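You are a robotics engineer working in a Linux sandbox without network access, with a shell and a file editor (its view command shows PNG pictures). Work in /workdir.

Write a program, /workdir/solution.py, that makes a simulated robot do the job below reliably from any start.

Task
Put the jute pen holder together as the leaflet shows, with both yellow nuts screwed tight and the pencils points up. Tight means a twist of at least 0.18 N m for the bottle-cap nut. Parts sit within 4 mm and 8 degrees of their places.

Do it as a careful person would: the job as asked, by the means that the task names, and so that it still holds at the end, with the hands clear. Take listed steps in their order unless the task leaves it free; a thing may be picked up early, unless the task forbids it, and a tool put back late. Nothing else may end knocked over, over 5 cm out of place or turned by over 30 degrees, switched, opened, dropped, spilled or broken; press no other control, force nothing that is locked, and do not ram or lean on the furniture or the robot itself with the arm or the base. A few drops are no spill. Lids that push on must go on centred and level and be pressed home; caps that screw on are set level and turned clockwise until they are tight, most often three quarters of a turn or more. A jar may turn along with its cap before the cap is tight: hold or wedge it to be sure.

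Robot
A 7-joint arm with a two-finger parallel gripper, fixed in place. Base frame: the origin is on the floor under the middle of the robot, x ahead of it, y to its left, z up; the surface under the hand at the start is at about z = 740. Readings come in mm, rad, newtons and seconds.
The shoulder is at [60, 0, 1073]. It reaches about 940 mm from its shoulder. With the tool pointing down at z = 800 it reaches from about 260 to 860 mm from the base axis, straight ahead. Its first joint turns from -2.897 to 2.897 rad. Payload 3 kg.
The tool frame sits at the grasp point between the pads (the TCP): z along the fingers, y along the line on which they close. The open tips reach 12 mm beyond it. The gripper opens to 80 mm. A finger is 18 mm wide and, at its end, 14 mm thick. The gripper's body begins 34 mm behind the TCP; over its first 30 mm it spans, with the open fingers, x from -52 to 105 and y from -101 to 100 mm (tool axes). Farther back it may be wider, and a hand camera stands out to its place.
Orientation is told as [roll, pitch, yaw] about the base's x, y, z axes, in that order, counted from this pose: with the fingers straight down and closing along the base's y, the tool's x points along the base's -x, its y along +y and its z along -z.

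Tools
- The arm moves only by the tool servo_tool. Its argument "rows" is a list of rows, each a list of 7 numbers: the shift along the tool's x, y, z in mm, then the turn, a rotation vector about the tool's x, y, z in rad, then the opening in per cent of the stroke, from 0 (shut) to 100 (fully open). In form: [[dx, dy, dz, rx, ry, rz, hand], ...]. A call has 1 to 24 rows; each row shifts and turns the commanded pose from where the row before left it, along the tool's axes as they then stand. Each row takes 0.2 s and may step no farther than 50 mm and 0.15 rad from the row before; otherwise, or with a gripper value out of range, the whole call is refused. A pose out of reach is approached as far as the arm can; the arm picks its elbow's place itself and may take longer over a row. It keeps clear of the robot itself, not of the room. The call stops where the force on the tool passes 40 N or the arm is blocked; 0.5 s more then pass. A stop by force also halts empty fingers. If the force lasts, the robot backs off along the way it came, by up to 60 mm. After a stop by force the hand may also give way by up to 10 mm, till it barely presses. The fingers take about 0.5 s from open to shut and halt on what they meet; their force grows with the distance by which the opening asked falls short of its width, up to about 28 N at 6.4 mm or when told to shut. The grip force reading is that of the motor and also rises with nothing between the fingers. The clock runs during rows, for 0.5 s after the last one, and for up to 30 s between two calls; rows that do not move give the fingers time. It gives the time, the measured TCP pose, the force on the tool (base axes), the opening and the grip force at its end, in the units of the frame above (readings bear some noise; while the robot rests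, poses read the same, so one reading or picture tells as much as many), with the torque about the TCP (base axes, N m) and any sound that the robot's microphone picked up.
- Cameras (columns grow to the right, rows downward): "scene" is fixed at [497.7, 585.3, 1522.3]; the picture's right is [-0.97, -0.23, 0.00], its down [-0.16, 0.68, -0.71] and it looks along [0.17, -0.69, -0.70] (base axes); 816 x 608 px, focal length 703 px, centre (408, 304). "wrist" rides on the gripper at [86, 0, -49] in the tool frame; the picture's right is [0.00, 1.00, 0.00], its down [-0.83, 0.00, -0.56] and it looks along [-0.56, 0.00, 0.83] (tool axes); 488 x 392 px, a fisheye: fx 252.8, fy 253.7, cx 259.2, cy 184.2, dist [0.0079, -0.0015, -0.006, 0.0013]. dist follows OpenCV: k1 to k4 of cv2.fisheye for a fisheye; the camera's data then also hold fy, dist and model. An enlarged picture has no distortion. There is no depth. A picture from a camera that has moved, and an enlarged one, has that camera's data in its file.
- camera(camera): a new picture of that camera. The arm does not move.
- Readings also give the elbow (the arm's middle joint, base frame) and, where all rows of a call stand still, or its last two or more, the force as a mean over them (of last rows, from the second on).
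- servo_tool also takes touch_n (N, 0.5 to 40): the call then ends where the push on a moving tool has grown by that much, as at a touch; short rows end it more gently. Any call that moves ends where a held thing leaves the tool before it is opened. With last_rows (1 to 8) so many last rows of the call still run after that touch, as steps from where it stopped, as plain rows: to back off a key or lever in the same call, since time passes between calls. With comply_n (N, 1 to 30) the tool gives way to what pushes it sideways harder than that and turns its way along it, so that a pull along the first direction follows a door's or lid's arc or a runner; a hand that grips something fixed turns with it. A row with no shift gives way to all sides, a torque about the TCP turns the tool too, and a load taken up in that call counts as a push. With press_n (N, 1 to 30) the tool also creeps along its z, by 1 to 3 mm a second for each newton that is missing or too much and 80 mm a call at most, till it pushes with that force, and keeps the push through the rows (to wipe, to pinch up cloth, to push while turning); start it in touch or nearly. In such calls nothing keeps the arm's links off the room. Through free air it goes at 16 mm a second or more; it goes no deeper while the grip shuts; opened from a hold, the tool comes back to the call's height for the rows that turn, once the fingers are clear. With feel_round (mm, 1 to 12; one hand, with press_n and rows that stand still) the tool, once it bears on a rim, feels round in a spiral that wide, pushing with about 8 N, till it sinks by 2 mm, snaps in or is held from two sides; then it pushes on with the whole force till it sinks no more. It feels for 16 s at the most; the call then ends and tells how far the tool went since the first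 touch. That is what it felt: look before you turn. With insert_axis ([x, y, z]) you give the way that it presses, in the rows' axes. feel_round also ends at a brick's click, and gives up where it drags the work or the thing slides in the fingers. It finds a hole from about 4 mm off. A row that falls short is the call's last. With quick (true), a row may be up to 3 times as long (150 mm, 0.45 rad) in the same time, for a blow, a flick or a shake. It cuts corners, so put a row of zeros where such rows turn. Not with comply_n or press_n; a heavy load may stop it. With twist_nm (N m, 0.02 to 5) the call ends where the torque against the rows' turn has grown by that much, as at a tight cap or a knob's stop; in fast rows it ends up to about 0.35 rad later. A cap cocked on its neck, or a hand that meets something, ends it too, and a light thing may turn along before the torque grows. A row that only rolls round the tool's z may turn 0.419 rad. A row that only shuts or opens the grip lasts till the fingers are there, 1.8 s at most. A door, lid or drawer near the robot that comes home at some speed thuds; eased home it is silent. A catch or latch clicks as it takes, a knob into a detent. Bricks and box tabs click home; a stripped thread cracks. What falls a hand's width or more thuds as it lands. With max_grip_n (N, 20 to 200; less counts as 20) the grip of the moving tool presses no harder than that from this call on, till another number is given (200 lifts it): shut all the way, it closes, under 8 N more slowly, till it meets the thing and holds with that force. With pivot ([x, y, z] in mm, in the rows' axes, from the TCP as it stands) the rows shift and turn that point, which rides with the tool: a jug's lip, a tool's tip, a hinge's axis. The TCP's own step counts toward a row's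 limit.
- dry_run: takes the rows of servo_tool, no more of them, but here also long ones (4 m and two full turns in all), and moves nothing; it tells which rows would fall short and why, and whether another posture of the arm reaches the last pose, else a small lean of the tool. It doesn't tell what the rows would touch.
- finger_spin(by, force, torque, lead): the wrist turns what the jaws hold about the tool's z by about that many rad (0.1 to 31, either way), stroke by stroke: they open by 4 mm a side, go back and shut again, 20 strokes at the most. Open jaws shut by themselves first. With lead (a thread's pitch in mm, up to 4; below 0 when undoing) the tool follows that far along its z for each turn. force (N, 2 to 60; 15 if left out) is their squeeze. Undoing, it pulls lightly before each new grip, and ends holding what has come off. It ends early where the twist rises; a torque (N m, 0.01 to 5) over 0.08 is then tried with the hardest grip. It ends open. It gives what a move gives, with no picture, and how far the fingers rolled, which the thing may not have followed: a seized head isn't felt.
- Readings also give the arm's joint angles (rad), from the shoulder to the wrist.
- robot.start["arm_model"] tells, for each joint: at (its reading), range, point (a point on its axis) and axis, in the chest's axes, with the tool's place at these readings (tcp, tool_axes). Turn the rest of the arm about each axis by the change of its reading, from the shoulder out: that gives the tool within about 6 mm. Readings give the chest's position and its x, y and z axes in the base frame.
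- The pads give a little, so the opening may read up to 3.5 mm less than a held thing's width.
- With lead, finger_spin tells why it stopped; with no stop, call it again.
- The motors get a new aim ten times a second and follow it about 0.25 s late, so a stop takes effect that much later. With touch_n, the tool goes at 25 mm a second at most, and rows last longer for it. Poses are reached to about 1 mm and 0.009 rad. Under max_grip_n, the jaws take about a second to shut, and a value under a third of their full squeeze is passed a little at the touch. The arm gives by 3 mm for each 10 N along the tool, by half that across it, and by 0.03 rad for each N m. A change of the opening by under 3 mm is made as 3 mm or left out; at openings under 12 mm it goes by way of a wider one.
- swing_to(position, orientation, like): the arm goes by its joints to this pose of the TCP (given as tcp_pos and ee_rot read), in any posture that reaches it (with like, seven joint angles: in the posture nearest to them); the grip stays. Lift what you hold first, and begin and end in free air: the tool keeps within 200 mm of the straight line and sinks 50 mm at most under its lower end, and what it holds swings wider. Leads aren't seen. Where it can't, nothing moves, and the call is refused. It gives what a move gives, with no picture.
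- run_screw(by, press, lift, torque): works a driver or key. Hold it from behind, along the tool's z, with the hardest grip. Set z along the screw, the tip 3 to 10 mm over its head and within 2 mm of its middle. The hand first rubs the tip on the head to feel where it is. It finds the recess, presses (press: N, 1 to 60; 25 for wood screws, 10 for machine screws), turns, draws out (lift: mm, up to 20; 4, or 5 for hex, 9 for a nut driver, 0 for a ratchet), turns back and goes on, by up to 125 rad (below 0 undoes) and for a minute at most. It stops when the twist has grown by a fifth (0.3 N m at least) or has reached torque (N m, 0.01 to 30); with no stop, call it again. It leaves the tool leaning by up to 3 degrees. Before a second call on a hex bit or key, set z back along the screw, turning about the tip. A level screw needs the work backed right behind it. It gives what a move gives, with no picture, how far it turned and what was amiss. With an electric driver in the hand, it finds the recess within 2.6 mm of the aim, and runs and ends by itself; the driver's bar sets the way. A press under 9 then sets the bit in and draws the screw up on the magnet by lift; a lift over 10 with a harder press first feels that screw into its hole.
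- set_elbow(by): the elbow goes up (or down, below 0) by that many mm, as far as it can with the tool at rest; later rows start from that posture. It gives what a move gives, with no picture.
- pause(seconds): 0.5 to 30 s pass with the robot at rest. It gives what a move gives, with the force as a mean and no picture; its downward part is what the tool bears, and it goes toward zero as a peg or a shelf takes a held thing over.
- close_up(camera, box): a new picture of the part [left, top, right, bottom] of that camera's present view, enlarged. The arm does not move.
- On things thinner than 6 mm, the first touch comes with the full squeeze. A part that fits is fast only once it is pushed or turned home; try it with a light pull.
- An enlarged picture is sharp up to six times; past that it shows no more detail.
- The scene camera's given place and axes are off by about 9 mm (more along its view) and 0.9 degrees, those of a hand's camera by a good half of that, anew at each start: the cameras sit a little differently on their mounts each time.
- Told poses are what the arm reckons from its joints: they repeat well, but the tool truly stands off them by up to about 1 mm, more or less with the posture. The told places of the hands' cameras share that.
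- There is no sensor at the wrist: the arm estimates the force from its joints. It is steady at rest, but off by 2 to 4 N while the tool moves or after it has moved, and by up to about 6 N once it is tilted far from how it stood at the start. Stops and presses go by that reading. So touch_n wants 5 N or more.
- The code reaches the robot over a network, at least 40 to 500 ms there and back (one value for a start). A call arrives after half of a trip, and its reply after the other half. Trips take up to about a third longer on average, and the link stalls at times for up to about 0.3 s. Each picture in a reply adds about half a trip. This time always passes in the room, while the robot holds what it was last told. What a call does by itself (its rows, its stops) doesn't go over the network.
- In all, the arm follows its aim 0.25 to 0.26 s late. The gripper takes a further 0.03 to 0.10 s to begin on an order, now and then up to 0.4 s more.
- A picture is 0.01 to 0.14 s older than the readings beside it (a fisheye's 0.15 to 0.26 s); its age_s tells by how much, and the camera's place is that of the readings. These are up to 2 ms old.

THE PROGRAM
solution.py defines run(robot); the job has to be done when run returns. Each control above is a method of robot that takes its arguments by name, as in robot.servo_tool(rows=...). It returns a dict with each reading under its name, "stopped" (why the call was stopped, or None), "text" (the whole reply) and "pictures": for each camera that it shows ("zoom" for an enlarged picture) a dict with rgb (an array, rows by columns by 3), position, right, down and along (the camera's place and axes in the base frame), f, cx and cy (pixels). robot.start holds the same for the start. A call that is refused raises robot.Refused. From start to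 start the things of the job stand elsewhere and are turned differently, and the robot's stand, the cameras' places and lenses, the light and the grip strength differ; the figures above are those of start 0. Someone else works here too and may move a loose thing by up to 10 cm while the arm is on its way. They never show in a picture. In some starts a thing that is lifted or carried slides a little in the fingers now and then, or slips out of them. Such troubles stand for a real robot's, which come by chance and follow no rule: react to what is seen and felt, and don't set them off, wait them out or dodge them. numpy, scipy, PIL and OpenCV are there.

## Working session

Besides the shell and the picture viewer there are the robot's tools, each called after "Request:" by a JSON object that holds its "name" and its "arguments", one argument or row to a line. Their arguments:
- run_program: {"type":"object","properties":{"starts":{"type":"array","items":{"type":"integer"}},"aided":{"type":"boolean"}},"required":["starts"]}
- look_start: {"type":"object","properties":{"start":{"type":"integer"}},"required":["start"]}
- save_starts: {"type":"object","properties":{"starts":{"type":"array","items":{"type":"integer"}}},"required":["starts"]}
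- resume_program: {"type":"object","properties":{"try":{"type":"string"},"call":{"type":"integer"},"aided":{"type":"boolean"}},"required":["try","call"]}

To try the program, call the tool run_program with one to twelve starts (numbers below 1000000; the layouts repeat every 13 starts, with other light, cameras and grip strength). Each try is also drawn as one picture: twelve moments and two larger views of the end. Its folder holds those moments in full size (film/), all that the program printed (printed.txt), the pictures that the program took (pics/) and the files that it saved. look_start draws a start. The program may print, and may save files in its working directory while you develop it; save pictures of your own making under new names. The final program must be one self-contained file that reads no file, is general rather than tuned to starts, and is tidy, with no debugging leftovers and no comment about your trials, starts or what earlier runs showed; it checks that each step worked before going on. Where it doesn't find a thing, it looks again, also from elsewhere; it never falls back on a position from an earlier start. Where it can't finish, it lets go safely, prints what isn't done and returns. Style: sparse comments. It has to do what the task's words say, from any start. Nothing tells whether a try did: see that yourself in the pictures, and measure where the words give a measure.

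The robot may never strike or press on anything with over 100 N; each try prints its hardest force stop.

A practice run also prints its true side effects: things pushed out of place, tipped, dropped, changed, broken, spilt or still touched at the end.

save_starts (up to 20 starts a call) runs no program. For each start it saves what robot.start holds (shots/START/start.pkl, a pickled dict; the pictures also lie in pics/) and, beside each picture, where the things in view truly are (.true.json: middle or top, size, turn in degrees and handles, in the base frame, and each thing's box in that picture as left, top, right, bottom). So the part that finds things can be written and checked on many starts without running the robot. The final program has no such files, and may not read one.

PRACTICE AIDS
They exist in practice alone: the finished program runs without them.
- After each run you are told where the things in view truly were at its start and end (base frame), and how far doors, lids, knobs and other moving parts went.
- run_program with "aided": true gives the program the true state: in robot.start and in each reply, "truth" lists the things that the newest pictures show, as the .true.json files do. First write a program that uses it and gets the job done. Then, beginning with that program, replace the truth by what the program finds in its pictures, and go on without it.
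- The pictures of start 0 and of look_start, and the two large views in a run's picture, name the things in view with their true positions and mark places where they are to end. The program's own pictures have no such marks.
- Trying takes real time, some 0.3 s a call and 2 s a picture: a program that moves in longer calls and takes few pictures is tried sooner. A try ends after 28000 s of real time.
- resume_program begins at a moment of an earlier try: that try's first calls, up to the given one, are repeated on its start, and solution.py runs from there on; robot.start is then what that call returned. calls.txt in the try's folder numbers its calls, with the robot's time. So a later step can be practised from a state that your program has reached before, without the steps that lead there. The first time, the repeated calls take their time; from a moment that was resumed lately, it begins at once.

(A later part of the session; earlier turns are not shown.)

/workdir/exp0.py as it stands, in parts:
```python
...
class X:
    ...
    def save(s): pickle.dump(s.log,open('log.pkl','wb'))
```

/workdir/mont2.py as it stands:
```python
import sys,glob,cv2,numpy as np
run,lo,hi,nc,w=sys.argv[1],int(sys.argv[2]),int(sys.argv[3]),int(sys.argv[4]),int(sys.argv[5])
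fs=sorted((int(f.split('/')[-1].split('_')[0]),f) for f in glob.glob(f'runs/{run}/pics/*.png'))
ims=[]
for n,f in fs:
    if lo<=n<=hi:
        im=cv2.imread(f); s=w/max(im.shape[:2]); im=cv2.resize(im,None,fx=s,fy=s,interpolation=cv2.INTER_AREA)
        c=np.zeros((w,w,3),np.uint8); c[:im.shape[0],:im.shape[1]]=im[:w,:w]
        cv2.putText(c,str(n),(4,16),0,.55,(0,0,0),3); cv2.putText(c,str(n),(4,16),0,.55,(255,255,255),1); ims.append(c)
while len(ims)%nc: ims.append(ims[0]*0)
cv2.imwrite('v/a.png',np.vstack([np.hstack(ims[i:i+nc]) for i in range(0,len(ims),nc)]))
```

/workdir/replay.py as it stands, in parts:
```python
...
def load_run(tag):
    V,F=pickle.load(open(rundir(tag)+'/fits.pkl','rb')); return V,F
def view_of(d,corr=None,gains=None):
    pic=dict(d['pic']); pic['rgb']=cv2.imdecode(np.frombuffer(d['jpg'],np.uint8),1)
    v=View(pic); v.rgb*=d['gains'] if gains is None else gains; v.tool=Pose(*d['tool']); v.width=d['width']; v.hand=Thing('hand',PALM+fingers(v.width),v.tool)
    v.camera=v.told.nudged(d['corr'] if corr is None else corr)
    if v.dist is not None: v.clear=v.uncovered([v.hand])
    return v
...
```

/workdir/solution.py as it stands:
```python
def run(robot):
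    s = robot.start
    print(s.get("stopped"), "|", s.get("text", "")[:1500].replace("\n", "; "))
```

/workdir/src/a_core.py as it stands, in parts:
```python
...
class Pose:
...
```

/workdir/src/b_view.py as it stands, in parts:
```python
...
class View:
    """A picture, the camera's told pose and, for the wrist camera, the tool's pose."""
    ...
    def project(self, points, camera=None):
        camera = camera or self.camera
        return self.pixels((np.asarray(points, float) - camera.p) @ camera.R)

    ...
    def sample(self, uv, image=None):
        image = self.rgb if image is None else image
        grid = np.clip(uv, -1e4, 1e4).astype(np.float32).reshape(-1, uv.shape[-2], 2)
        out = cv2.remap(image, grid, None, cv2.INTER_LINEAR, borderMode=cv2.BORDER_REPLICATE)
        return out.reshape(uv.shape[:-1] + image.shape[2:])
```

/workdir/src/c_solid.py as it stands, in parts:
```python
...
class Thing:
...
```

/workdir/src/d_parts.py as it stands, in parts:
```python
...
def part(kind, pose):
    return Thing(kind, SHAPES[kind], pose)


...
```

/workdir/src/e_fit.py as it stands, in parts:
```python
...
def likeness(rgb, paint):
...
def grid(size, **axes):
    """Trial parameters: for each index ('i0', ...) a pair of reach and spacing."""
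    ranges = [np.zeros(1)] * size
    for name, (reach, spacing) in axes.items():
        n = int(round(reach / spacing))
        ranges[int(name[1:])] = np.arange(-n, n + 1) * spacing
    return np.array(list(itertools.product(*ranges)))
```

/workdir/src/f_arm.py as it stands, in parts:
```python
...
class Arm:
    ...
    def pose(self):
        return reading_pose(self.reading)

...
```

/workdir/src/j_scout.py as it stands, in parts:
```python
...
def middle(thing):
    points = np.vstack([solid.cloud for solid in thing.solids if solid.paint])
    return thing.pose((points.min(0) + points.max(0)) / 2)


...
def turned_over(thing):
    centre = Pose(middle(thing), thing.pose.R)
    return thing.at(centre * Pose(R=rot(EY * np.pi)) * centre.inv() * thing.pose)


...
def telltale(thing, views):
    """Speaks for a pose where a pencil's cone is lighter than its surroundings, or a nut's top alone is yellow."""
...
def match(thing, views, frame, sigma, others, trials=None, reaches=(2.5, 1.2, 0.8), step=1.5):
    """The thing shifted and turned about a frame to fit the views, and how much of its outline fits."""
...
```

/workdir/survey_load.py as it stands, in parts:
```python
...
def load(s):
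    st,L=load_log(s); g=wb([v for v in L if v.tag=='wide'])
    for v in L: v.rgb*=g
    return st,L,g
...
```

```bash
cd /workdir && cp final_v4.py solution.py && cat src/j_scout.py | sed -n '1,400p'
```

```text
# ---------------------------------------------------------------- finding things

LYING = rot(EY * 90 * DEG)
KIT = {"yoke": 1, "base": 1, "tall can": 1, "short can": 1, "orange divider": 1, "blue divider": 1,
       "blue pencil": 1, "red pencil": 1, "yellow pencil": 1, "red bangle": 2, "green bangle": 2, "nut": 2, "reel": 2}
RACK_MATES = ("blue divider", "red pencil", "yellow pencil")
# places to look down on, in the frame of the yoke on its cradle
OVERVIEWS = ((20, -300), (-220, -300), (-220, -40), (30, -60), (290, 0), (270, -280))


def rests(kind):
    """How a part may lie over the table's origin, with the turns to try: as laid out, then as fallen."""
    half, full, one = np.arange(0, 180, 6) * DEG, np.arange(0, 360, 8) * DEG, [0.0]
    if kind.endswith("pencil"):
        return [(Pose((-PENCIL / 2, 0, z), LYING), np.arange(0, 180, 4) * DEG) for z in (18, 3.5)]
    if kind.endswith("divider"):
        return [(Pose(EZ * 4), half[::2]), (Pose((0, DIVIDER / 2, 2), rot(EX * 90 * DEG)), full)]
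    if kind.endswith("can"):
        return [(Pose(), one), (Pose((-(TALL if kind == "tall can" else SHORT) / 2, 0, 25), LYING), full)]
    return {"yoke": [(Pose(EZ * 16), half), (Pose(), half)], "base": [(Pose(), full)],
            "reel": [(Pose(), one), (Pose((-REEL / 2, 0, 13.5), LYING), half[::2])],
            "nut": [(Pose(), one), (Pose((-NUT / 2, 0, 15), LYING), half[::2]), (Pose(EZ * NUT, DOWN), one)]
            }.get(kind, [(Pose(), one)])


def middle(thing):
    points = np.vstack([solid.cloud for solid in thing.solids if solid.paint])
    return thing.pose((points.min(0) + points.max(0)) / 2)


def look_alike_turns(kind):
    """Turns of a part that hardly change its silhouette."""
    if kind.endswith("divider"):
        return [EY * angle for angle in ROUND[::9]]
    return [EX * angle for angle in TWOFOLD[:1 + kind.endswith(("pencil", "can", "nut"))]]


def turned_over(thing):
    centre = Pose(middle(thing), thing.pose.R)
    return thing.at(centre * Pose(R=rot(EY * np.pi)) * centre.inv() * thing.pose)


def right_way_up(thing):
    return turned_over(thing) if thing.pose.R[2, 2] < 0 and len(look_alike_turns(thing.kind)) == 1 else thing


def telltale(thing, views):
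    """Speaks for a pose where a pencil's cone is lighter than its surroundings, or a nut's top alone is yellow."""
    scores = []
    for view in views:
        sight = unit(middle(thing) - view.camera.p)
        if thing.kind.endswith("pencil"):
            cone = thing.pose([(0, 0, z) for z in (118.5, 120.5, 122.5, 124.5)])
            side = unit(np.cross(thing.pose.R[:, 2], sight))
            left, centre, right = (view.sample(view.project(cone + side * k)[None]).mean() + 10 for k in (-7, 0, 7))
            scores.append(np.clip(np.log(2 * centre / (left + right)), -0.15, 0.15))
        elif thing.kind == "nut" and abs(sight @ thing.pose.R[:, 2]) > 0.2:
            top = sight @ thing.pose.R[:, 2] < 0
            face = thing.pose([(8 * np.cos(angle), 8 * np.sin(angle), NUT * top) for angle in ROUND])
            yellow = likeness(view.sample(view.project(face)[None]), "yellow").mean()
            scores.append(0.3 * (yellow if top else 1 - yellow) - 0.3)
    return np.mean(scores or 0)


def match(thing, views, frame, sigma, others, trials=None, reaches=(2.5, 1.2, 0.8), step=1.5):
    """The thing shifted and turned about a frame to fit the views, and how much of its outline fits."""
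    relative = frame.inv() * thing.pose
    sights = [Sight(view, thing, lambda x, view=view: (view.camera, frame.nudged(x) * relative),
                    [view.hand, *others], step) for view in views]
    x, share = fit(sights, sigma, trials, reaches)
    return thing.at(frame.nudged(x) * relative), share


class Scout:
    """Finds the parts and keeps the world up to date."""

    def __init__(self, arm, eyes, mover, world):
        self.arm, self.eyes, self.mover, self.world = arm, eyes, mover, world
        self.frame = self.confirmed = None
        self.sure = 0.58    # the share of an outline that has to fit
        self.searches = 0   # how often the missing part has been looked for

    def settle(self, thing, views, reach, *without, height=0.7, extra=()):
        """Fits a resting thing within reach (mm) of where it is thought to be."""
        centre = middle(thing)
        turns = thing.pose.lean > 0.3 or thing.kind in ("base", "yoke") or thing.kind.endswith("divider")
        turn = reach / np.linalg.norm(thing.points() - centre, axis=1).max() * 0.7 if turns else 1e-4
        trials = grid(6, i0=(reach, reach / 8), i1=(reach, reach / 8), i5=(turn * turns, turn / 5))
        fine = views[0].dist is None
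        return match(thing, views, Pose(centre), (reach, reach, height, 1e-3, 1e-3, turn),
                     [*self.world.around(centre, thing, *without), *extra], trials,
                     (2.5, 1.2, 0.8) if fine else (4, 3), 1.5 if fine and thing.kind != "base" else 3)

    def overview(self, spot):
        """A wide picture from well above the leaflet."""
        kin, world = self.arm.kin, self.world
        sky, outline = world.skyline(), self.mover.outline()
        for shift, tilt in itertools.product((0, 50, 100, 150), (-20, -8, 4, 16)):
            pose = self.eyes.looking_at(spot, tool_axes(kin.azimuth(spot), tilt * DEG), 400)
            pose = self.mover.inward(pose.up(max(0, world.table + 295 - pose.p[2])), None, shift)[0]
            joints = kin.posture(pose) if kin.slack(pose) > 15 and sky.room(pose(outline)) > 10 else None
            if joints is not None and world.arm_room(kin.limbs(joints)) > 10 and not world.ill_luck(pose):
                self.mover.travel(pose, joints, 80)
                return [self.eyes.wide()]
        return []

    def first_sight(self):
        """Roughly where the yoke is, from the first pictures or else from a look round."""
        kin, table = self.arm.kin, self.world.table
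        pictures = self.arm.robot.start["pictures"]
        scene = View(pictures["scene"])
        scene.clear = np.ones(scene.rgb.shape[:2], bool)
        views = [scene, self.eyes.wrist(pictures["wrist"])]
        heading, yoke = kin.azimuth(self.arm.pose.p), part("yoke", Pose(EZ * 16))
        for turn in (0, 35, -35, 70, -70, 0):
            found = [Chart([v], table, kin.shoulder, 950).find(yoke, np.arange(18) * 10 * DEG, 1)[0] for v in views]
            score, pose = max(found, key=lambda pair: pair[0], default=(0, None))
            if score > 0.25:
                return pose
            views = self.overview(flat(*kin.shoulder[:2], table, heading + turn * DEG)(EX * 480))
        raise Setback("the kit is not to be seen")

    def set_frame(self, yoke):
        frame = flat(*yoke.p[:2], self.world.table, yoke.yaw)
        self.frame = frame.turned(np.pi, frame.p) if frame.inv()(self.arm.kin.shoulder)[1] > 0 else frame
        self.world.middle = self.frame((0, -230, 0))

    def calibrate_on_pads(self, views):
        """Roughly how the camera is shifted on its mount: so that the pads fall on the darkest pixels."""
        shifts, light = grid(6, i0=(20, 1.5), i1=(20, 1.5), i2=(39, 3)), 0
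        for view in views:
            pads = np.vstack([solid.cloud[::5] for solid in fingers(view.width, True) if solid.paint == "pad"])
            local = (view.told.inv() * view.tool)(pads) - shifts[:, None, :3]
            light = light + np.minimum(view.sample(view.pixels(local)).max(-1), 110).mean(1)
        self.eyes.correction = shifts[light.argmin()]

    def calibrate_on_fingers(self, views):
        eyes = self.eyes
        eyes.correction, _ = fit([self.finger_sight(view) for view in views], [5, 5, 9, 0.003, 0.003, 0.003],
                                 grid(6, i0=(5, 0.5), i1=(5, 0.5), i2=(9, 1)), (1.5, 0.8), eyes.correction)

    @staticmethod
    def finger_sight(view):
        return Sight(view, Thing("fingers", fingers(view.width, True), view.tool),
                     lambda x: (view.told.nudged(x[:6]), view.tool), step=1.0)

    def finger_views(self, opening):
        self.arm.grip(opening)
        return [self.eyes.zoom(self.arm.pose((0, side * (opening / 2 + 7), 2)), 17) for side in SIDES]

    def calibrate_on_base(self, finger_views):
        """The camera's mounting and the table's height, from the base as seen from all sides."""
        world, base, views = self.world, self.world.base, []
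        for turn, tilt in ((0, -20), (0, 18), (70, 0), (-70, 0), (160, 0)):
            self.mover.vantage(base.pose([(u, 0, 25) for u in (-100, 0, 100)]), 245, turn, tilt, base)
            views += [self.eyes.zoom(base.pose((u, 0, 25)), 80) for u in (-65, 65)]
        sights = [Sight(view, base, lambda x, view=view: (view.told.nudged(x[:6]), base.pose.nudged(x[6:])),
                        [view.hand, *world.around(base.pose.p, base)], 3) for view in views]
        sigma = [5, 5, 9, 0.012, 0.012, 0.012, 10, 10, 10, 1e-3, 1e-3, 0.05]
        x, _ = fit(sights, sigma, None, (8, 5, 2.5), np.r_[self.eyes.correction, np.zeros(6)])
        x, share = fit(sights + [self.finger_sight(view) for view in finger_views], sigma, None, (1.5, 1, 0.8), x)
        if share < 0.5:
            raise Setback("the base does not look the same from all sides")
        self.eyes.correction = x[:6]
        world.table += x[8]

    def chart(self, views, centre, reach, *without):
        chart = Chart(views, self.world.table, centre, reach)
        for thing in self.world.things(*without):
            if thing.solids[0].paint:
                chart.explain(thing)
        return chart

    def known(self, thing):
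        return any(other.kind == thing.kind and np.linalg.norm(middle(other) - middle(thing)) < 11
                   for other in self.world.loose + self.world.fitted)

    def merit(self, score, thing, share, near):
        """How likely a fit is to be the part. Look-alikes lie among the clutter at the bench's outskirts."""
        world, centre = self.world, middle(thing)
        if self.known(thing):
            return 0
        others = [] if thing.kind == "base" else world.around(centre, *world.fixed)
        overlap = -min([0] + [thing.distance(other.points()).min() + 3 for other in others])
        away = min(np.linalg.norm(centre - near), 300) + 4 * max(np.linalg.norm(centre - world.middle) - 400, 0)
        cluttered = (np.linalg.norm(world.clutter - centre[:2], axis=1) < 15).any()
        return 0.7 * score + 1.4 * share - away / 1500 - 0.4 * cluttered - min(0.1 * overlap, 0.4)

    def candidates(self, chart, kind, ways, near, count):
        """Where things of a kind may rest on the table, with their merits, the likeliest first."""
        found = []
        for rest, yaws in ways:
            for score, pose in chart.find(part(kind, rest), yaws, count):
                if score > 0.15:
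                    thing, share = self.settle(part(kind, pose), chart.views, 12, height=0.01)
                    found.append((self.merit(score, thing, share, near), thing))
        return sorted(found, key=lambda pair: -pair[0])

    def credit(self, thing, views):
        """A fit counts for less if the part hardly shows in the pictures, or if nothing holds it up."""
        world, points = self.world, thing.points()
        shown = np.mean([view.inside(view.project(points)).mean() * (1 - world.hidden(view.camera.p, points[::10]))
                         for view in views])
        gap = min([points[:, 2].min() - world.table] + [other.distance(points).min() for other in world.things()])
        return min(1, 2 * shown) * np.exp(-(max(gap, 0) / 18) ** 2)

    def leaning(self, kind, views, centre, reach):
        """Scores, fits and shares of a part that may lie on other things or lean against them."""
        others, fine = self.world.things(), views[0].dist is None
        found = tumble(part(kind, Pose()), views, others, np.r_[centre[:2], self.world.table], reach, 3)
        for score, pose in found:
            thing = part(kind, pose)
            centre = middle(thing)
            attitudes = [pose.R @ rot(turn) for turn in look_alike_turns(kind)] if fine else [pose.R]
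            if fine and pose is found[0][1] and kind in ("nut", "reel", "short can"):
                attitudes += [np.eye(3), *(rot(EZ * yaw) @ LYING for yaw in ROUND[::4])]
            for attitude in attitudes:
                guess = thing.at(Pose(centre, attitude @ pose.R.T) * pose.moved(-centre))
                seen, share = match(guess, views, Pose(centre), (5, 5, 5, 0.15, 0.15, 0.15), self.world.around(centre),
                                    None, (6, 4, 2.5, 1.2, 0.8) if fine else (5, 4, 3), 2)
                yield score, right_way_up(seen), share * self.credit(seen, views)

    def take_stock(self, views, kinds):
        """Fills the world with the likeliest things of these kinds."""
        world = self.world
        world.base, world.loose, world.fixed, world.clutter = None, [], [], np.zeros((0, 2))
        chart = self.chart(views, self.frame((0, -120, 0)), 560)
        for kind in kinds:
            for _ in range(KIT[kind]):
                near = middle(world.loose[-1]) if kind in RACK_MATES and world.loose else world.middle
                found = self.candidates(chart, kind, rests(kind)[:1], near, 7 if kind == "reel" else 3)
                if found and found[0][0] > 0.5:
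                    thing = found[0][1]
                    chart.explain(thing)
                    if kind == "base":
                        world.base = thing
                    else:
                        world.loose.append(thing)
                    if kind == "yoke":
                        self.set_frame(thing.pose)
                        world.fixed = [part("cradle", self.frame), self.find_leaflet(views)]
                        chart.explain(world.fixed[-1])
        if not world.base or not world.fixed:
            raise Setback("the base or the yoke is not to be seen")
        self.map_table(chart)

    def find_leaflet(self, views):
        trials = grid(6, i0=(24, 6), i1=(45, 3), i5=(0.24, 0.015))
        fits = [match(part("leaflet", guess), views, guess, (80, 80, 0.01, 1e-3, 1e-3, 0.3), [], trials, (8, 4, 3), 5)
                for guess in (self.frame * Pose((u, 100, 0)) for u in range(-175, 176, 35))]
        return max(fits, key=lambda pair: pair[1])[0]

    def map_table(self, chart):
        """The wall at the table's far side, the bare wood, and whatever else lies there."""
        world, frame = self.world, self.frame
        wood, seen = chart.layer("wood", 0)
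        places = np.stack([chart.x, chart.y, np.full(wood.shape, world.table)], -1)
        u, v, _ = np.moveaxis(frame.inv()(places), -1, 0)
        side = -np.sign(frame.inv()(self.arm.kin.shoulder)[0])

        def edge(outward, band):
            for reach in range(300, 560, 4):
                strip = band & (np.abs(outward - reach - 12) < 12) & (seen > 0.5)
                if strip.sum() > 50 and wood[strip].mean() < 0.15:
                    return reach
            return 560

        far, front = edge(side * u, np.abs(v + 170) < 170), edge(-v, np.abs(u) < 250)
        wall = box((side * (far + 20), side * (far + 60)), (-1000, 500), (0, 700))
        sill = box((side * (far - 50), side * (far + 20)), (-1000, -front), (270, 350))
        world.walls = [Thing("wall", [wall, sill], frame)]
        top = (side * u < far - 10) & (-v < front - 10) & (v < 220) & (seen > 0.5)
        odd = ndimage.binary_opening(top & ((wood < 0.25) | (chart.layer("beech", 24)[0] > 0.4)), iterations=2)
        world.clutter = places[odd][::3, :2]
        world.unclutter(*world.things())
        world.bare = places[ndimage.binary_erosion(top, iterations=26) & (wood > 0.5)][::17, :2]

    def examine_racks(self):
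        """A closer look at the pencils and the dividers, which also tells where their racks are."""
        world = self.world
        for name, rack, turn in (("pencil", "pencil rack", 0), ("divider", "divider rack", -35)):
            things = [thing for thing in world.loose if thing.kind.endswith(name)]
            if things:
                missing = [kind for kind in KIT if kind.endswith(name) and all(t.kind != kind for t in things)]
                points = np.vstack([thing.points()[::40] for thing in things])
                self.mover.vantage(points, 230, turn, 0, *things)
                view = self.eyes.zoom(points, 75 if missing else 25)
                for thing in things:
                    thing.pose = self.recognise(thing, [view], 12)[0].pose
                for kind in missing:
                    places = [things[0].pose.moved(self.frame.R[:, 1] * shift) for shift in (-72, -40, 40, 72)]
                    seen, share = max((self.recognise(part(kind, pose), [view], 12) for pose in places),
                                      key=lambda pair: pair[1])
                    if share > 0.45:
                        things.append(seen)
                        world.loose.append(seen)
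                centre = np.median([thing.pose(EZ * 64.5 * (name == "pencil")) for thing in things], 0)
                world.fixed.append(part(rack, flat(*centre[:2], world.table, self.frame.yaw)))
                world.unclutter(world.fixed[-1])

    def recognise(self, thing, views, reach):
        """Fits a loose thing in close-ups; a long one may lie either way round."""
        guesses = [thing, turned_over(thing)] if thing.kind == "nut" and telltale(thing, views) < -0.15 else [thing]
        if thing.pose.lean > 0.3 and thing.kind.endswith(("pencil", "can", "divider")):
            guesses = [way.at(way.pose.moved(thing.pose.R[:, 2] * shift))
                       for way in (thing, turned_over(thing)) for shift in (0, -14, 14)]
        seen, share = max((self.settle(guess, views, reach, thing) for guess in guesses),
                          key=lambda pair: pair[1] + telltale(pair[0], views))
        for angle in ROUND[::6] if share < 0.75 else ():
            guess = seen.at(thing.pose.moved(rot(EZ * angle) @ EX * 2 * reach))
            other, better = self.settle(guess, views, reach, thing)
            if better > share + 0.1:
                seen, share = other, better
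        return seen, share

    def revisit(self, thing, sure):
        """The thing as a close-up shows it, or None. One just measured from two sides needs less proof."""
        views, fresh = [self.eyes.zoom(thing.points()[::20], 22)], thing is self.confirmed
        seen, share = self.settle(thing, views, 4) if fresh else self.recognise(thing, views, 10)
        self.confirmed = None
        return seen if share > (0.35 if fresh else sure) else None

    def perched(self, thing, views):
        """The part as views from several sides show it, in its seat or caught above it; or None."""
        others = self.world.around(middle(thing), thing)
        fits = [match(guess, views, Pose(middle(guess)), (5, 5, 6, 0.15, 0.15, 0.15), others,
                      grid(6, i0=(6, 2), i1=(6, 2), i2=(7, 1)), (6, 4, 2.5, 1.2, 0.8), 2)
                for guess in (thing.at(thing.pose.up(height)) for height in (4, 16, 28))]
        seen, share = max(fits, key=lambda pair: pair[1] - 0.003 * pair[0].pose.p[2])
        self.confirmed = seen if share > 0.55 else None
        return self.confirmed

    def face(self, thing, turn):
        """Goes to look at the place where a thing may be."""
        self.world.loose.append(thing)
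        try:
            self.mover.vantage(thing.points()[::20], 180, turn, 0, thing)
        finally:
            self.world.loose.pop()

    def identify(self, guesses, views):
        """The best fit near these guesses, level or leaning, and how much speaks for it."""
        level = [guess for guess in guesses if np.sin(2 * guess.pose.lean) < 0.02]
        fits = [self.recognise(guess, views, 14) for guess in level]
        if not any(share > 0.8 for _, share in fits):
            found = self.leaning(guesses[0].kind, views, middle(guesses[0]), 70)
            fits += [(thing, share - 0.06) for _, thing, share in found]
        return max(fits, key=lambda pair: pair[1] + telltale(pair[0], views))

    def confirm(self, guesses):
        """Looks at a place from two sides; takes the part into the world if it is there."""
        world, seen, views = self.world, guesses[0], []
        for turn in (-50, 50):
            try:
                self.face(seen, turn + 60 * (self.searches - 1))
            except Setback:
                continue
            views.append(self.eyes.zoom(seen.points()[::20], 30))
        seen, share = self.identify(guesses, views) if views else (None, 0)
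        if share < self.sure or self.known(seen):
            return False
        world.loose.append(seen)
        world.unclutter(seen)
        self.confirmed = seen
        return True

    def suspects(self, kind, views, spot, near):
        """Where a missing part may be, the likeliest first: on the table, on the slab, or anyhow."""
        base, raised = self.world.base, [(rest.up(SLAB), yaws) for rest, yaws in rests(kind)]
        ranked = self.candidates(self.chart(views, base.pose.p, 150, base), kind, raised, near, 3)
        ranked = [pair for pair in ranked if np.isfinite(cast([base], middle(pair[1]) + EZ * 99, -EZ[None])[0])]
        ranked += self.candidates(self.chart(views, spot, 330), kind, rests(kind), near, 5)
        ranked += [(self.merit(*fit, near) - 0.3, fit[1]) for fit in self.leaning(kind, views, spot, 200)]
        return [thing for merit, thing in sorted(ranked, key=lambda pair: -pair[0]) if merit > 0.7 / self.searches]

    def search(self, kind, near):
        """Looks for a missing part from more and more places."""
        near = np.r_[near[:2], self.world.table]
        spots = sorted((self.frame((u, v, 0)) for u, v in OVERVIEWS), key=lambda spot: np.linalg.norm(spot - near))
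        aside = rot(EZ * self.arm.kin.azimuth(near)) @ EY * 70
        self.searches += 1
        views, tried = self.overview(near - aside), []
        for spot in (near + aside, *spots):
            views += self.overview(spot)
            found = views and self.suspects(kind, views[-3:], spot, near)
            for _ in range(3):
                found = [thing for thing in found if all(np.linalg.norm(middle(thing) - p) > 20 for p in tried)]
                if found:
                    tried.append(middle(found[0]))
                    if self.confirm([thing for thing in found if np.linalg.norm(middle(thing) - tried[-1]) < 45]):
                        self.searches = 0
                        return
        raise Setback(f"the {kind} is not to be found")

    def find_base(self):
        world = self.world
        views = self.overview(world.base.pose.p)
        chart = self.chart(views, world.base.pose.p, 280, world.base, *world.fitted)
```

```bash
cd /workdir && python mont2.py 063_start439 245 265 3 440; cat src/e_fit.py
```

```text
# ---------------------------------------------------------------- fitting outlines

# hue and its tolerance in degrees, least and most saturation
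PAINTS = {
    "teal": (177, 20, 0.28, 1.0),
    "green": (105, 45, 0.28, 1.0),
    "red": (2, 13, 0.46, 1.0),
    "yellow": (49, 11, 0.52, 1.0),
    "orange": (22, 10, 0.64, 1.0),
    "blue": (226, 20, 0.28, 1.0),
    "brass": (48, 9, 0.38, 1.0),
    "block": (18, 9, 0.24, 0.70),
    "copper": (14, 18, 0.72, 1.0),
    "beech": (38, 7, 0.28, 0.62),
    "cedar": (35, 12, 0.15, 0.58),
    "twine": (31, 9, 0.22, 0.60),
    "wood": (31, 6, 0.24, 0.54),
    "marble": (0, 180, 0.0, 0.22),
    "paper": (0, 180, 0.0, 0.20),
    "thread": (0, 180, 0.0, 0.32),
    "insert": (0, 180, 0.0, 0.32),
    "steel": (0, 180, 0.0, 0.28),
    "finger": (0, 180, 0.0, 0.25),
}
WOOD, LAMPLIGHT = np.array([1.0, 0.797, 0.585]), np.array([1.0, 0.91, 0.82], np.float32)
DARK = ("hole", "pad")
CLOSE_TO_WOOD = ("beech", "cedar", "twine")
BLEACHED = ("yellow", "orange", "red", "beech")


def soft(x):
    return 0.5 + 0.5 * np.tanh(x)


def likeness(rgb, paint):
    hue, tolerance, least, most = PAINTS[paint]
    hsv = cv2.cvtColor(np.ascontiguousarray(rgb, np.float32), cv2.COLOR_RGB2HSV)
    glare = soft((rgb[..., 0] - 238) / 8) if paint in BLEACHED else 0
    off = np.abs((hsv[..., 0] - hue - 8 * glare + 180) % 360 - 180)
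    like = soft((tolerance + 8 * glare - off) / 2.5) if tolerance < 180 else np.ones_like(off)
    if least > 0:
        like = like * soft((hsv[..., 1] - least * (1 - 0.45 * glare)) / 0.05)
    if most < 1:
        like = like * soft((most - hsv[..., 1]) / 0.05)
    return like


def white_balance(views, places):
    """Gains that give the table, which is bare at most of these places, its usual tint."""
    pixels = []
    for view in views:
        uv = view.project(places)[None]
        pixels.append(view.sample(uv)[view.inside(uv) & (view.sample(uv, view.clear.astype(np.float32)) > 0.5)])
    pixels = np.vstack(pixels) + 1
    tints = np.log(pixels / pixels[:, :1] / WOOD)[pixels[:, 0] < 250]
    tint = np.median(tints, 0)
    for reach in (0.15, 0.08, 0.08):
        tint = np.median(tints[np.abs(tints - tint).max(1) < reach], 0)
    return np.exp(-tint).astype(np.float32)


def side_score(paint, beyond, near, far):
    """How well colours on the two sides of an edge fit a paint on the near side."""
    if paint in DARK:
        return soft(np.log((far.sum(-1) + 20) / (near.sum(-1) + 20)) / 0.15 - 1)
    if paint not in PAINTS or (paint, beyond) == ("twine", "copper"):
        return np.ones(near.shape[:-1])
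    score = 0.05 + 0.95 * likeness(near, paint)
    if not beyond and paint not in CLOSE_TO_WOOD:
        score = score * (1 - 0.8 * likeness(far, paint))
    return score


class Outline:
    """Points where a thing's paint meets another in one view."""

    def __init__(self, view, camera, thing, others=(), step=2.0):
        self.view = view
        eye = thing.pose.inv()(camera.p)
        shapes = [s for solid in thing.solids if solid.paint for s in (solid, *solid.holes)]
        found = [shape.edges(eye, step) for shape in shapes]
        self.shape = np.concatenate([np.full(len(p), i) for i, (p, _) in enumerate(found)])
        self.points, tangents = (np.vstack(column) for column in zip(*found))
        self.across = unit(np.cross(tangents, self.points - eye))
        uv = view.project(thing.pose(self.points), camera)
        ahead = (thing.pose(self.points) - camera.p) @ camera.R[:, 2] > 10
        tangents = tangents[self.keep(view.inside(uv, 6) & ahead)]

        world, across = thing.pose(self.points), self.across @ thing.pose.R.T
        reach = np.linalg.norm(world - camera.p, axis=1)
        offsets = np.array([-1.0, -0.04, 0.04, 1.0])
        rays = unit(world + offsets[:, None, None] * across - camera.p).reshape(-1, 3)
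        depth, paint, owner = (a.reshape(4, -1) for a in cast([thing, *others], camera.p, rays))
        mine = (owner[1:3] == 0) & (np.abs(depth[1:3] - reach) < 2.5)
        clean = (paint[0] == paint[1]) & (paint[2] == paint[3]) & (paint[1] != paint[2])
        covered = ((owner > 0) & (depth < reach - 2.5)).any(0)
        painted = (mine & (paint[1:3] != "")).any(0)
        self.paints, self.foreign = paint[1:3].T, owner[1:3].T > 0
        tangents = tangents[self.keep(painted & clean & ~covered)]

        self.uv = view.project(thing.pose(self.points), camera)
        self.along = unit(view.project(thing.pose(self.points + 0.1 * tangents), camera) - self.uv)
        outward = (view.project(thing.pose(self.points + 0.1 * self.across), camera) - self.uv) * 10
        self.normal = self.along[:, ::-1] * (1, -1)
        self.scale = (outward * self.normal).sum(1)
        self.normal *= np.sign(self.scale)[:, None]
        self.scale = np.abs(self.scale)

    def keep(self, mask):
        for name in ("points", "across", "shape", "paints", "foreign"):
            if hasattr(self, name):
                setattr(self, name, getattr(self, name)[mask])
        return mask

    def scan(self, reach, taps):
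        """Scores each place within reach (mm) across the outline as the edge."""
        self.pitch = np.maximum(reach * self.scale / taps, 0.7)
        self.taps = taps
        offsets = np.arange(-taps - 3, taps + 4) * self.pitch[:, None]
        line = self.uv[:, None] + offsets[..., None] * self.normal[:, None]
        spread = np.maximum(0.3 * self.scale, 1)[:, None, None] * self.along[:, None]
        colour = np.mean([self.view.sample(line + k * spread) for k in (-1, -0.5, 0, 0.5, 1)], 0)
        slope = ndimage.gaussian_filter1d(colour, 1.1, axis=1, order=1)[:, 3:-3]
        self.slope = np.linalg.norm(slope, axis=-1)
        contrast = self.slope / (colour[:, 3:-3].mean(-1) + 25)
        self.score = contrast / (contrast + 0.04) * self.view.inside(line[:, 3:-3])
        for a, b in set(map(tuple, self.paints)):
            rows = (self.paints == (a, b)).all(1)
            before, after = colour[rows, :-6], colour[rows, 6:]
            for side, fits in enumerate((side_score(a, b, before, after), side_score(b, a, after, before))):
                self.score[rows] *= np.maximum(fits, 0.35 * self.foreign[rows, side, None])

    def match(self, expected, width):
        """Takes the best edge near each expected offset (pixels)."""
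        rows = np.arange(len(self.uv))
        slope = self.slope
        peak = np.zeros(slope.shape, bool)
        peak[:, 1:-1] = (slope[:, 1:-1] >= slope[:, :-2]) & (slope[:, 1:-1] > slope[:, 2:])
        offsets = np.arange(-self.taps, self.taps + 1) * self.pitch[:, None]
        width = np.maximum(width * self.scale, 1.5 * self.pitch)[:, None]
        value = peak * self.score * np.exp(-0.5 * ((offsets - expected[:, None]) / width) ** 2)
        best = np.clip(value.argmax(1), 1, 2 * self.taps - 1)
        a, b, c = (slope[rows, best + k] for k in (-1, 0, 1))
        fine = np.clip(0.5 * (a - c) / np.minimum(a - 2 * b + c, -1e-6), -0.5, 0.5)
        self.offset = offsets[rows, best] + fine * self.pitch
        self.weight = self.score[rows, best] * (value[rows, best] > 0.03)

    def shift(self, camera, pose):
        return ((self.view.project(pose(self.points), camera) - self.uv) * self.normal).sum(1)


class Sight:
    """A thing in a view; place(x) gives the camera's and the thing's pose for parameters x."""

    def __init__(self, view, thing, place, others=(), step=2.0):
        self.view, self.thing, self.place, self.others, self.step = view, thing, place, others, step

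    def outline(self, x):
        camera, pose = self.place(x)
        outline = Outline(self.view, camera, self.thing.at(pose), self.others, self.step)
        nudges = np.eye(len(x)) * 1e-4
        outline.jacobian = np.column_stack([outline.shift(*self.place(x + d)) / 1e-4 for d in nudges])
        return outline


def fit(sights, sigma, trials=None, reaches=(2.5, 1.0), x=None):
    """Parameters that lay the outlines on the pictures' edges, and the share of them that fits."""
    sigma = np.asarray(sigma, float)
    x = np.zeros(len(sigma)) if x is None else np.array(x, float)
    if trials is not None:
        total = np.zeros(len(trials))
        for o in (sight.outline(x) for sight in sights):
            if len(o.uv):
                shifts = trials @ o.jacobian.T
                o.scan(np.percentile(np.abs(shifts / o.scale).max(0), 80) + 1, 30)
                score = ndimage.maximum_filter1d(o.score, 3, axis=1)
                index = np.rint(shifts / o.pitch).astype(int) + o.taps
                valid = (index >= 0) & (index <= 2 * o.taps)
                total += (score[np.arange(len(o.uv)), np.clip(index, 0, 2 * o.taps)] * valid).sum(1)
        x = x + trials[(total * np.exp(-((trials / sigma) ** 2).sum(1) / 60)).argmax()]
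    share = 0.0
    for reach in reaches:
        outlines = [o for o in (sight.outline(x) for sight in sights) if len(o.uv)]
        if sum(len(o.uv) for o in outlines) < 10:
            return x, 0.0
        for o in outlines:
            o.scan(reach, 14)
        scale = np.concatenate([o.scale for o in outlines])
        jacobian = np.vstack([o.jacobian for o in outlines]) / scale[:, None]
        step = np.zeros(len(x))
        for width in reach * np.array([0.7, 0.4, 0.25]):
            for o in outlines:
                o.match(o.jacobian @ step, width)
            offset = np.concatenate([o.offset for o in outlines]) / scale
            weight = np.concatenate([o.weight for o in outlines])
            noise = np.hypot(0.5 * width, 0.4 / scale)
            for _ in range(4):
                error = offset - jacobian @ step
                w = weight / (1 + (error / noise) ** 2) ** 2 / (2 * noise) ** 2
                normal = (jacobian.T * w) @ jacobian + np.diag(sigma ** -2)
                step = np.linalg.solve(normal, jacobian.T @ (w * offset) - x / sigma ** 2)
        x = x + step
        error = offset - jacobian @ step
        share = np.mean(np.clip(weight * 5 - 0.75, 0, 1) * (np.abs(error) < np.hypot(0.4, 0.8 / scale)))
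    return x, float(share)


def grid(size, **axes):
    """Trial parameters: for each index ('i0', ...) a pair of reach and spacing."""
    ranges = [np.zeros(1)] * size
    for name, (reach, spacing) in axes.items():
        n = int(round(reach / spacing))
        ranges[int(name[1:])] = np.arange(-n, n + 1) * spacing
    return np.array(list(itertools.product(*ranges)))
```

View /workdir/v/a.png

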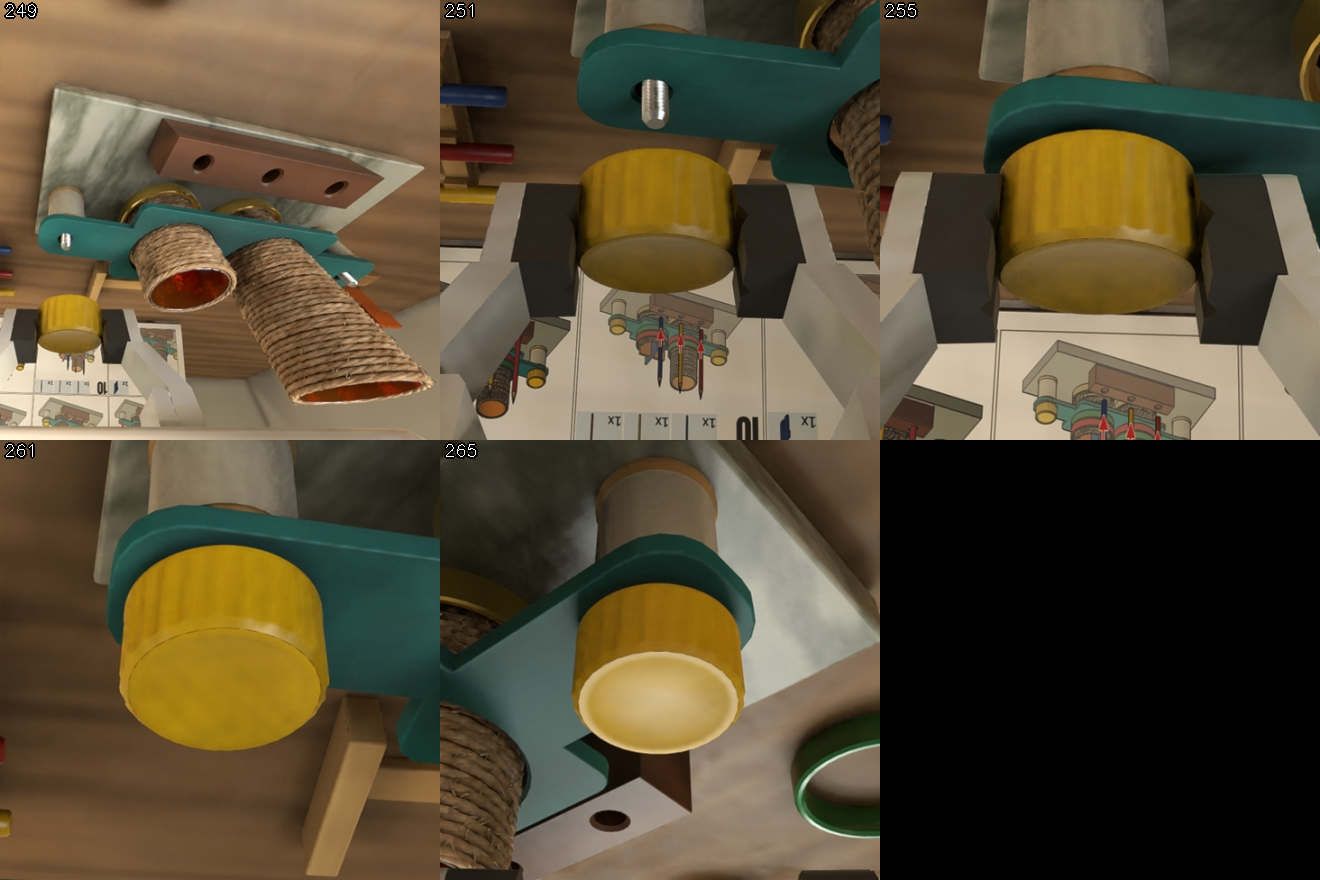

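```bash
cd /workdir && grep -n '"nut"' -A3 src/d_parts.py; grep -n "insert" src/*.py; cat replay.py | head -40; grep -l "CONFIRM True nut.*tilt 1[78]" runs/*/log.txt; grep -h "CONFIRM True nut.*tilt 1[78]" runs/*/log.txt | cut -c1-200; sed -n '/^class View/,/^class [A-U]/p' src/b_view.py
```

```text
49:    "nut": [disc(14.95, (0.3, NUT - 0.8), "yellow"), disc(14.7, (0.29, 0.3), "rim"),
50-            disc(13.1, (0.28, 0.29), "insert"), disc(3.2, (0.27, 0.28), "hole")],
51-    "red bangle": [tube(29.85, 26.3, (0.9, BANGLE - 1.1), "red")],
52-    "green bangle": [tube(29.85, 26.3, (0.9, BANGLE - 1.1), "green")],
src/c_solid.py:63:                    lines.append((np.insert(signs, axis, 0) * self.half, axis))
src/d_parts.py:50:            disc(13.1, (0.28, 0.29), "insert"), disc(3.2, (0.27, 0.28), "hole")],
src/e_fit.py:23:    "insert": (0, 180, 0.0, 0.32),
src/g_chart.py:7:         "hole", "beech", "thread", "insert")
src/g_chart.py:9:SHADES = {"hole": 5, "beech": 14, "insert": 14, "twine": 25}
src/g_chart.py:10:DETAILS = {"", "hole", "cedar", "rim", "insert"}
src/k_job.py:422:        self.left.insert(0, self.fitted_by[thing.kind])
exec(open('/workdir/dev.py').read())
import time,re
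_z=open('/workdir/src/z_dev.py').read()
exec(_z[_z.index('def _rich'):_z.index('def _stock')]); import pickle as _pk
def rundir(tag): return sorted(glob.glob('/workdir/runs/'+(tag[:-1] if tag[-1]=='/' else tag+'*')))[-1]
def load_run(tag):
    V,F=pickle.load(open(rundir(tag)+'/fits.pkl','rb')); return V,F
def view_of(d,corr=None,gains=None):
    pic=dict(d['pic']); pic['rgb']=cv2.imdecode(np.frombuffer(d['jpg'],np.uint8),1)
    v=View(pic); v.rgb*=d['gains'] if gains is None else gains; v.tool=Pose(*d['tool']); v.width=d['width']; v.hand=Thing('hand',PALM+fingers(v.width),v.tool)
    v.camera=v.told.nudged(d['corr'] if corr is None else corr)
    if v.dist is not None: v.clear=v.uncovered([v.hand])
    return v
def job_of(tag,call=None):
    fs=sorted(glob.glob(rundir(tag)+'/state*.pkl'))
    f=fs[0] if call is None else [f for f in fs if int(f[-8:-4])<=call][-1]
    return _restore(None,open(f,'rb').read())
def wides(tag):
    V,F=load_run(tag); job=job_of(tag)
    return job,[view_of(V[k],job.eyes.correction,job.eyes.gains) for k in sorted(V) if 0<k<40 and V[k]['pic'].get('model')=='fisheye']
runs/024_start67/log.txt
runs/043_start105/log.txt
runs/043_start106/log.txt
runs/043_start112/log.txt
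runs/051_start138/log.txt
runs/053_start155/log.txt
[ 444  763.6]   CONFIRM True nut [303.8 170.6 747.8] tilt 180 TRUTH [([608.0, 182.0, 804.0], -67.0, 0)]
[ 415  771.2]   CONFIRM True nut [ 161.6 -403.7  748.4] tilt 180 TRUTH []
[ 389  631.1]   CONFIRM True nut [536.8 406.3 747.6] tilt 180 TRUTH [([607.0, 183.0, 804.0], -28.0, 0)]
[ 432  692.4]   CONFIRM True nut [480.2 460.6 747.6] tilt 180 TRUTH [([607.0, 183.0, 804.0], -28.0, 0)]
[ 405  652.2]   CONFIRM True nut [547.  353.9 748. ] tilt 180 TRUTH []
[ 232  377.1]   CONFIRM True nut [484.1  34.6 748.6] tilt 180 TRUTH [([404.0, 349.0, 747.0], -31.0, 0)]
[ 484  959.8]   CONFIRM True nut [809.1 570.2 747.7] tilt 180 TRUTH [([-63.0, 655.0, 7.0], -82.0, 180)]
[ 528 1056.3]   CONFIRM True nut [814.4 573.7 747.7] tilt 180 TRUTH [([-63.0, 655.0, 7.0], -82.0, 180)]
[ 566 1145.9]   CONFIRM True nut [815.5 574.9 747.6] tilt 180 TRUTH [([-63.0, 655.0, 7.0], -82.0, 180)]
[ 752 1539.8]   CONFIRM True nut [831.2 581.6 747.7] tilt 180 TRUTH [([-63.0, 655.0, 7.0], -82.0, 180)]
class View:
    """A picture, the camera's told pose and, for the wrist camera, the tool's pose."""

    def __init__(self, picture, mount=None, width=None):
        self.rgb = np.asarray(picture["rgb"])[..., :3].astype(np.float32)
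        u, _, vt = np.linalg.svd(np.array([picture["right"], picture["down"], picture["along"]]).T)
        self.told = Pose(picture["position"], u @ vt)
        self.camera = self.told
        self.tool = self.told * mount.inv() if mount else None
        self.width = width
        self.f = np.array([picture["f"], picture.get("fy", picture["f"])])
        self.centre = np.array([picture["cx"], picture["cy"]])
        self.dist = picture.get("dist") if picture.get("model") == "fisheye" else None

    def pixels(self, local):
        """Pixel coordinates of points given in the camera's axes."""
        if self.dist is None:
            xy = local[..., :2] / np.maximum(local[..., 2:], 1e-3)
        else:
            r = np.maximum(np.linalg.norm(local[..., :2], axis=-1, keepdims=True), 1e-9)
            t = np.arctan2(r, local[..., 2:])
            xy = local[..., :2] / r * t * np.polyval([*self.dist[::-1], 1], t * t)
        return xy * self.f + self.centre - 0.5

    def project(self, points, camera=None):
        camera = camera or self.camera
        return self.pixels((np.asarray(points, float) - camera.p) @ camera.R)

    def rays(self, uv):
        """Directions of pixels in the camera's axes."""
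        xy = (uv + 0.5 - self.centre) / self.f
        if self.dist is None:
            return unit(np.column_stack([xy, np.ones(len(xy))]))
        r = np.maximum(np.linalg.norm(xy, axis=1), 1e-9)
        t = np.linspace(0, 1.5, 200)
        t = np.interp(r, t * np.polyval([*self.dist[::-1], 1], t * t), t)
        return np.column_stack([xy / r[:, None] * np.sin(t)[:, None], np.cos(t)])

    def render(self, things):
        """Depth and paint of these things at every third pixel."""
        h, w = self.rgb.shape[:2]
        uv = np.mgrid[1:h:3, 1:w:3][::-1]
        rays = self.rays(uv.reshape(2, -1).T)
        depth, paint, _ = cast(things, self.camera.p, rays @ self.camera.R.T)
        return np.where(rays[:, 2] > 0.5, depth, 0).reshape(uv.shape[1:]), paint.reshape(uv.shape[1:])

    def uncovered(self, things, spare=1):
        """Which pixels show none of these things."""
        free = ndimage.minimum_filter(np.isinf(self.render(things)[0]), 2 * spare + 1)
        return cv2.resize(free.astype(np.uint8), self.rgb.shape[1::-1], interpolation=cv2.INTER_NEAREST) > 0

    def inside(self, uv, border=1):
        h, w = self.rgb.shape[:2]
        u, v = uv[..., 0], uv[..., 1]
        return (u >= border) & (v >= border) & (u <= w - 1 - border) & (v <= h - 1 - border)

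    def sample(self, uv, image=None):
        image = self.rgb if image is None else image
        grid = np.clip(uv, -1e4, 1e4).astype(np.float32).reshape(-1, uv.shape[-2], 2)
        out = cv2.remap(image, grid, None, cv2.INTER_LINEAR, borderMode=cv2.BORDER_REPLICATE)
        return out.reshape(uv.shape[:-1] + image.shape[2:])
```

```bash
cd /workdir && cat > t_tell.py <<'E'
exec(open('/workdir/replay.py').read())
import json
from PIL import Image
def stats(thing, view):
    top = thing.pose.R[2,2] > 0
    out=[]
    for r in (8, 1.2):
        face = thing.pose([(r*np.cos(a), r*np.sin(a), NUT*top) for a in ROUND])
        px = view.sample(view.project(face)[None]); out.append(px)
    hsv=cv2.cvtColor(np.ascontiguousarray(out[0],np.float32),cv2.COLOR_RGB2HSV)[0]
    return "yellow %.2f insert %.2f hue %.0f sat %.2f val %.0f centre/ring %.2f tell %.2f"%(likeness(out[0],'yellow').mean(), likeness(out[0],'insert').mean(), *np.median(hsv,0), out[1].mean()/out[0].mean(), telltale(thing,[view]))
pic=json.load(open('runs/063_start439/pics/265_zoom.json')); pic['rgb']=np.array(Image.open('runs/063_start439/pics/265_zoom.png'))
v=View(pic); v.rgb*=1/LAMPLIGHT; v.hand=Thing('hand',PALM,Pose((0,0,3000)))
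n=part('nut',Pose((720,66,799.5)))
n,sh=match(n,[v],Pose(middle(n)),(10,10,.7,1e-3,1e-3,1e-3),[],grid(6,i0=(10,1),i1=(10,1)))
print('439',sh,stats(n,v),'| flipped',telltale(turned_over(n),[v]))
ims=[]
for tag,call,c in (('024_start67/',444,(303.8,170.6,747.8)),('043_start105/',415,(161.6,-403.7,748.4)),('043_start106/',389,(536.8,406.3,747.6)),('043_start106/',432,(480.2,460.6,747.6)),('043_start112/',405,(547,353.9,748)),('051_start138/',232,(484.1,34.6,748.6)),('053_start155/',484,(809.1,570.2,747.7))):
    try: V,F=load_run(tag)
    except Exception as e: print(tag,e); continue
    for k in [k for k in sorted(V) if k<=call][-2:]+[k for k in sorted(V) if k>call][:1]:
        v=view_of(V[k]); n=turned_over(part('nut',Pose(np.array(c)-(0,0,7.25))))
        print(tag,k,stats(n,v)); ims.append(cv2.resize(np.clip(v.rgb,0,255).astype(np.uint8),(190,190)))
while len(ims)%7: ims.append(ims[0]*0)
Image.fromarray(np.vstack([np.hstack(ims[i:i+7]) for i in range(0,len(ims),7)])).save('v/a.png')
E
python t_tell.py
```

```text
439 0.17073170840740204 yellow 0.15 insert 0.28 hue 49 sat 0.42 val 190 centre/ring 1.24 tell -0.26 | flipped -0.045664072
024_start67/ 440 yellow 0.00 insert 1.00 hue 63 sat 0.08 val 219 centre/ring 0.27 tell 0.00
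024_start67/ 444 yellow 0.00 insert 1.00 hue 81 sat 0.06 val 228 centre/ring 0.36 tell 0.00
024_start67/ 448 yellow 0.00 insert 1.00 hue 56 sat 0.10 val 202 centre/ring 0.28 tell -0.00
043_start105/ 411 yellow 0.00 insert 1.00 hue 64 sat 0.09 val 228 centre/ring 0.32 tell 0.00
043_start105/ 415 yellow 0.00 insert 1.00 hue 56 sat 0.10 val 226 centre/ring 0.36 tell -0.00
043_start105/ 419 yellow 0.00 insert 0.03 hue 31 sat 0.41 val 153 centre/ring 1.00 tell -0.00
043_start106/ 385 yellow 0.00 insert 1.00 hue 60 sat 0.12 val 232 centre/ring 0.29 tell -0.00
043_start106/ 389 yellow 0.00 insert 1.00 hue 60 sat 0.12 val 253 centre/ring 0.33 tell -0.00
043_start106/ 393 yellow 0.00 insert 1.00 hue 58 sat 0.11 val 221 centre/ring 0.22 tell -0.00
043_start106/ 428 yellow 0.00 insert 1.00 hue 56 sat 0.13 val 209 centre/ring 0.28 tell -0.00
043_start106/ 432 yellow 0.00 insert 1.00 hue 58 sat 0.12 val 225 centre/ring 0.31 tell -0.00
043_start106/ 436 yellow 0.00 insert 1.00 hue 56 sat 0.13 val 202 centre/ring 0.19 tell -0.00
043_start112/ 401 yellow 0.00 insert 1.00 hue 57 sat 0.11 val 207 centre/ring 0.30 tell -0.00
043_start112/ 405 yellow 0.00 insert 1.00 hue 53 sat 0.11 val 210 centre/ring 0.33 tell -0.00
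043_start112/ 409 yellow 0.00 insert 1.00 hue 53 sat 0.13 val 189 centre/ring 0.22 tell -0.00
051_start138/ 228 yellow 0.00 insert 1.00 hue 50 sat 0.12 val 210 centre/ring 0.32 tell -0.00
051_start138/ 232 yellow 0.00 insert 1.00 hue 50 sat 0.14 val 201 centre/ring 0.34 tell -0.00
051_start138/ 236 yellow 0.00 insert 0.03 hue 30 sat 0.41 val 127 centre/ring 1.00 tell -0.00
053_start155/ 482 yellow 0.00 insert 0.85 hue 59 sat 0.13 val 155 centre/ring 0.85 tell -0.00
053_start155/ 484 yellow 0.00 insert 0.85 hue 65 sat 0.12 val 144 centre/ring 0.88 tell -0.00
053_start155/ 486 yellow 0.00 insert 0.95 hue 66 sat 0.12 val 110 centre/ring 0.87 tell -0.00
```

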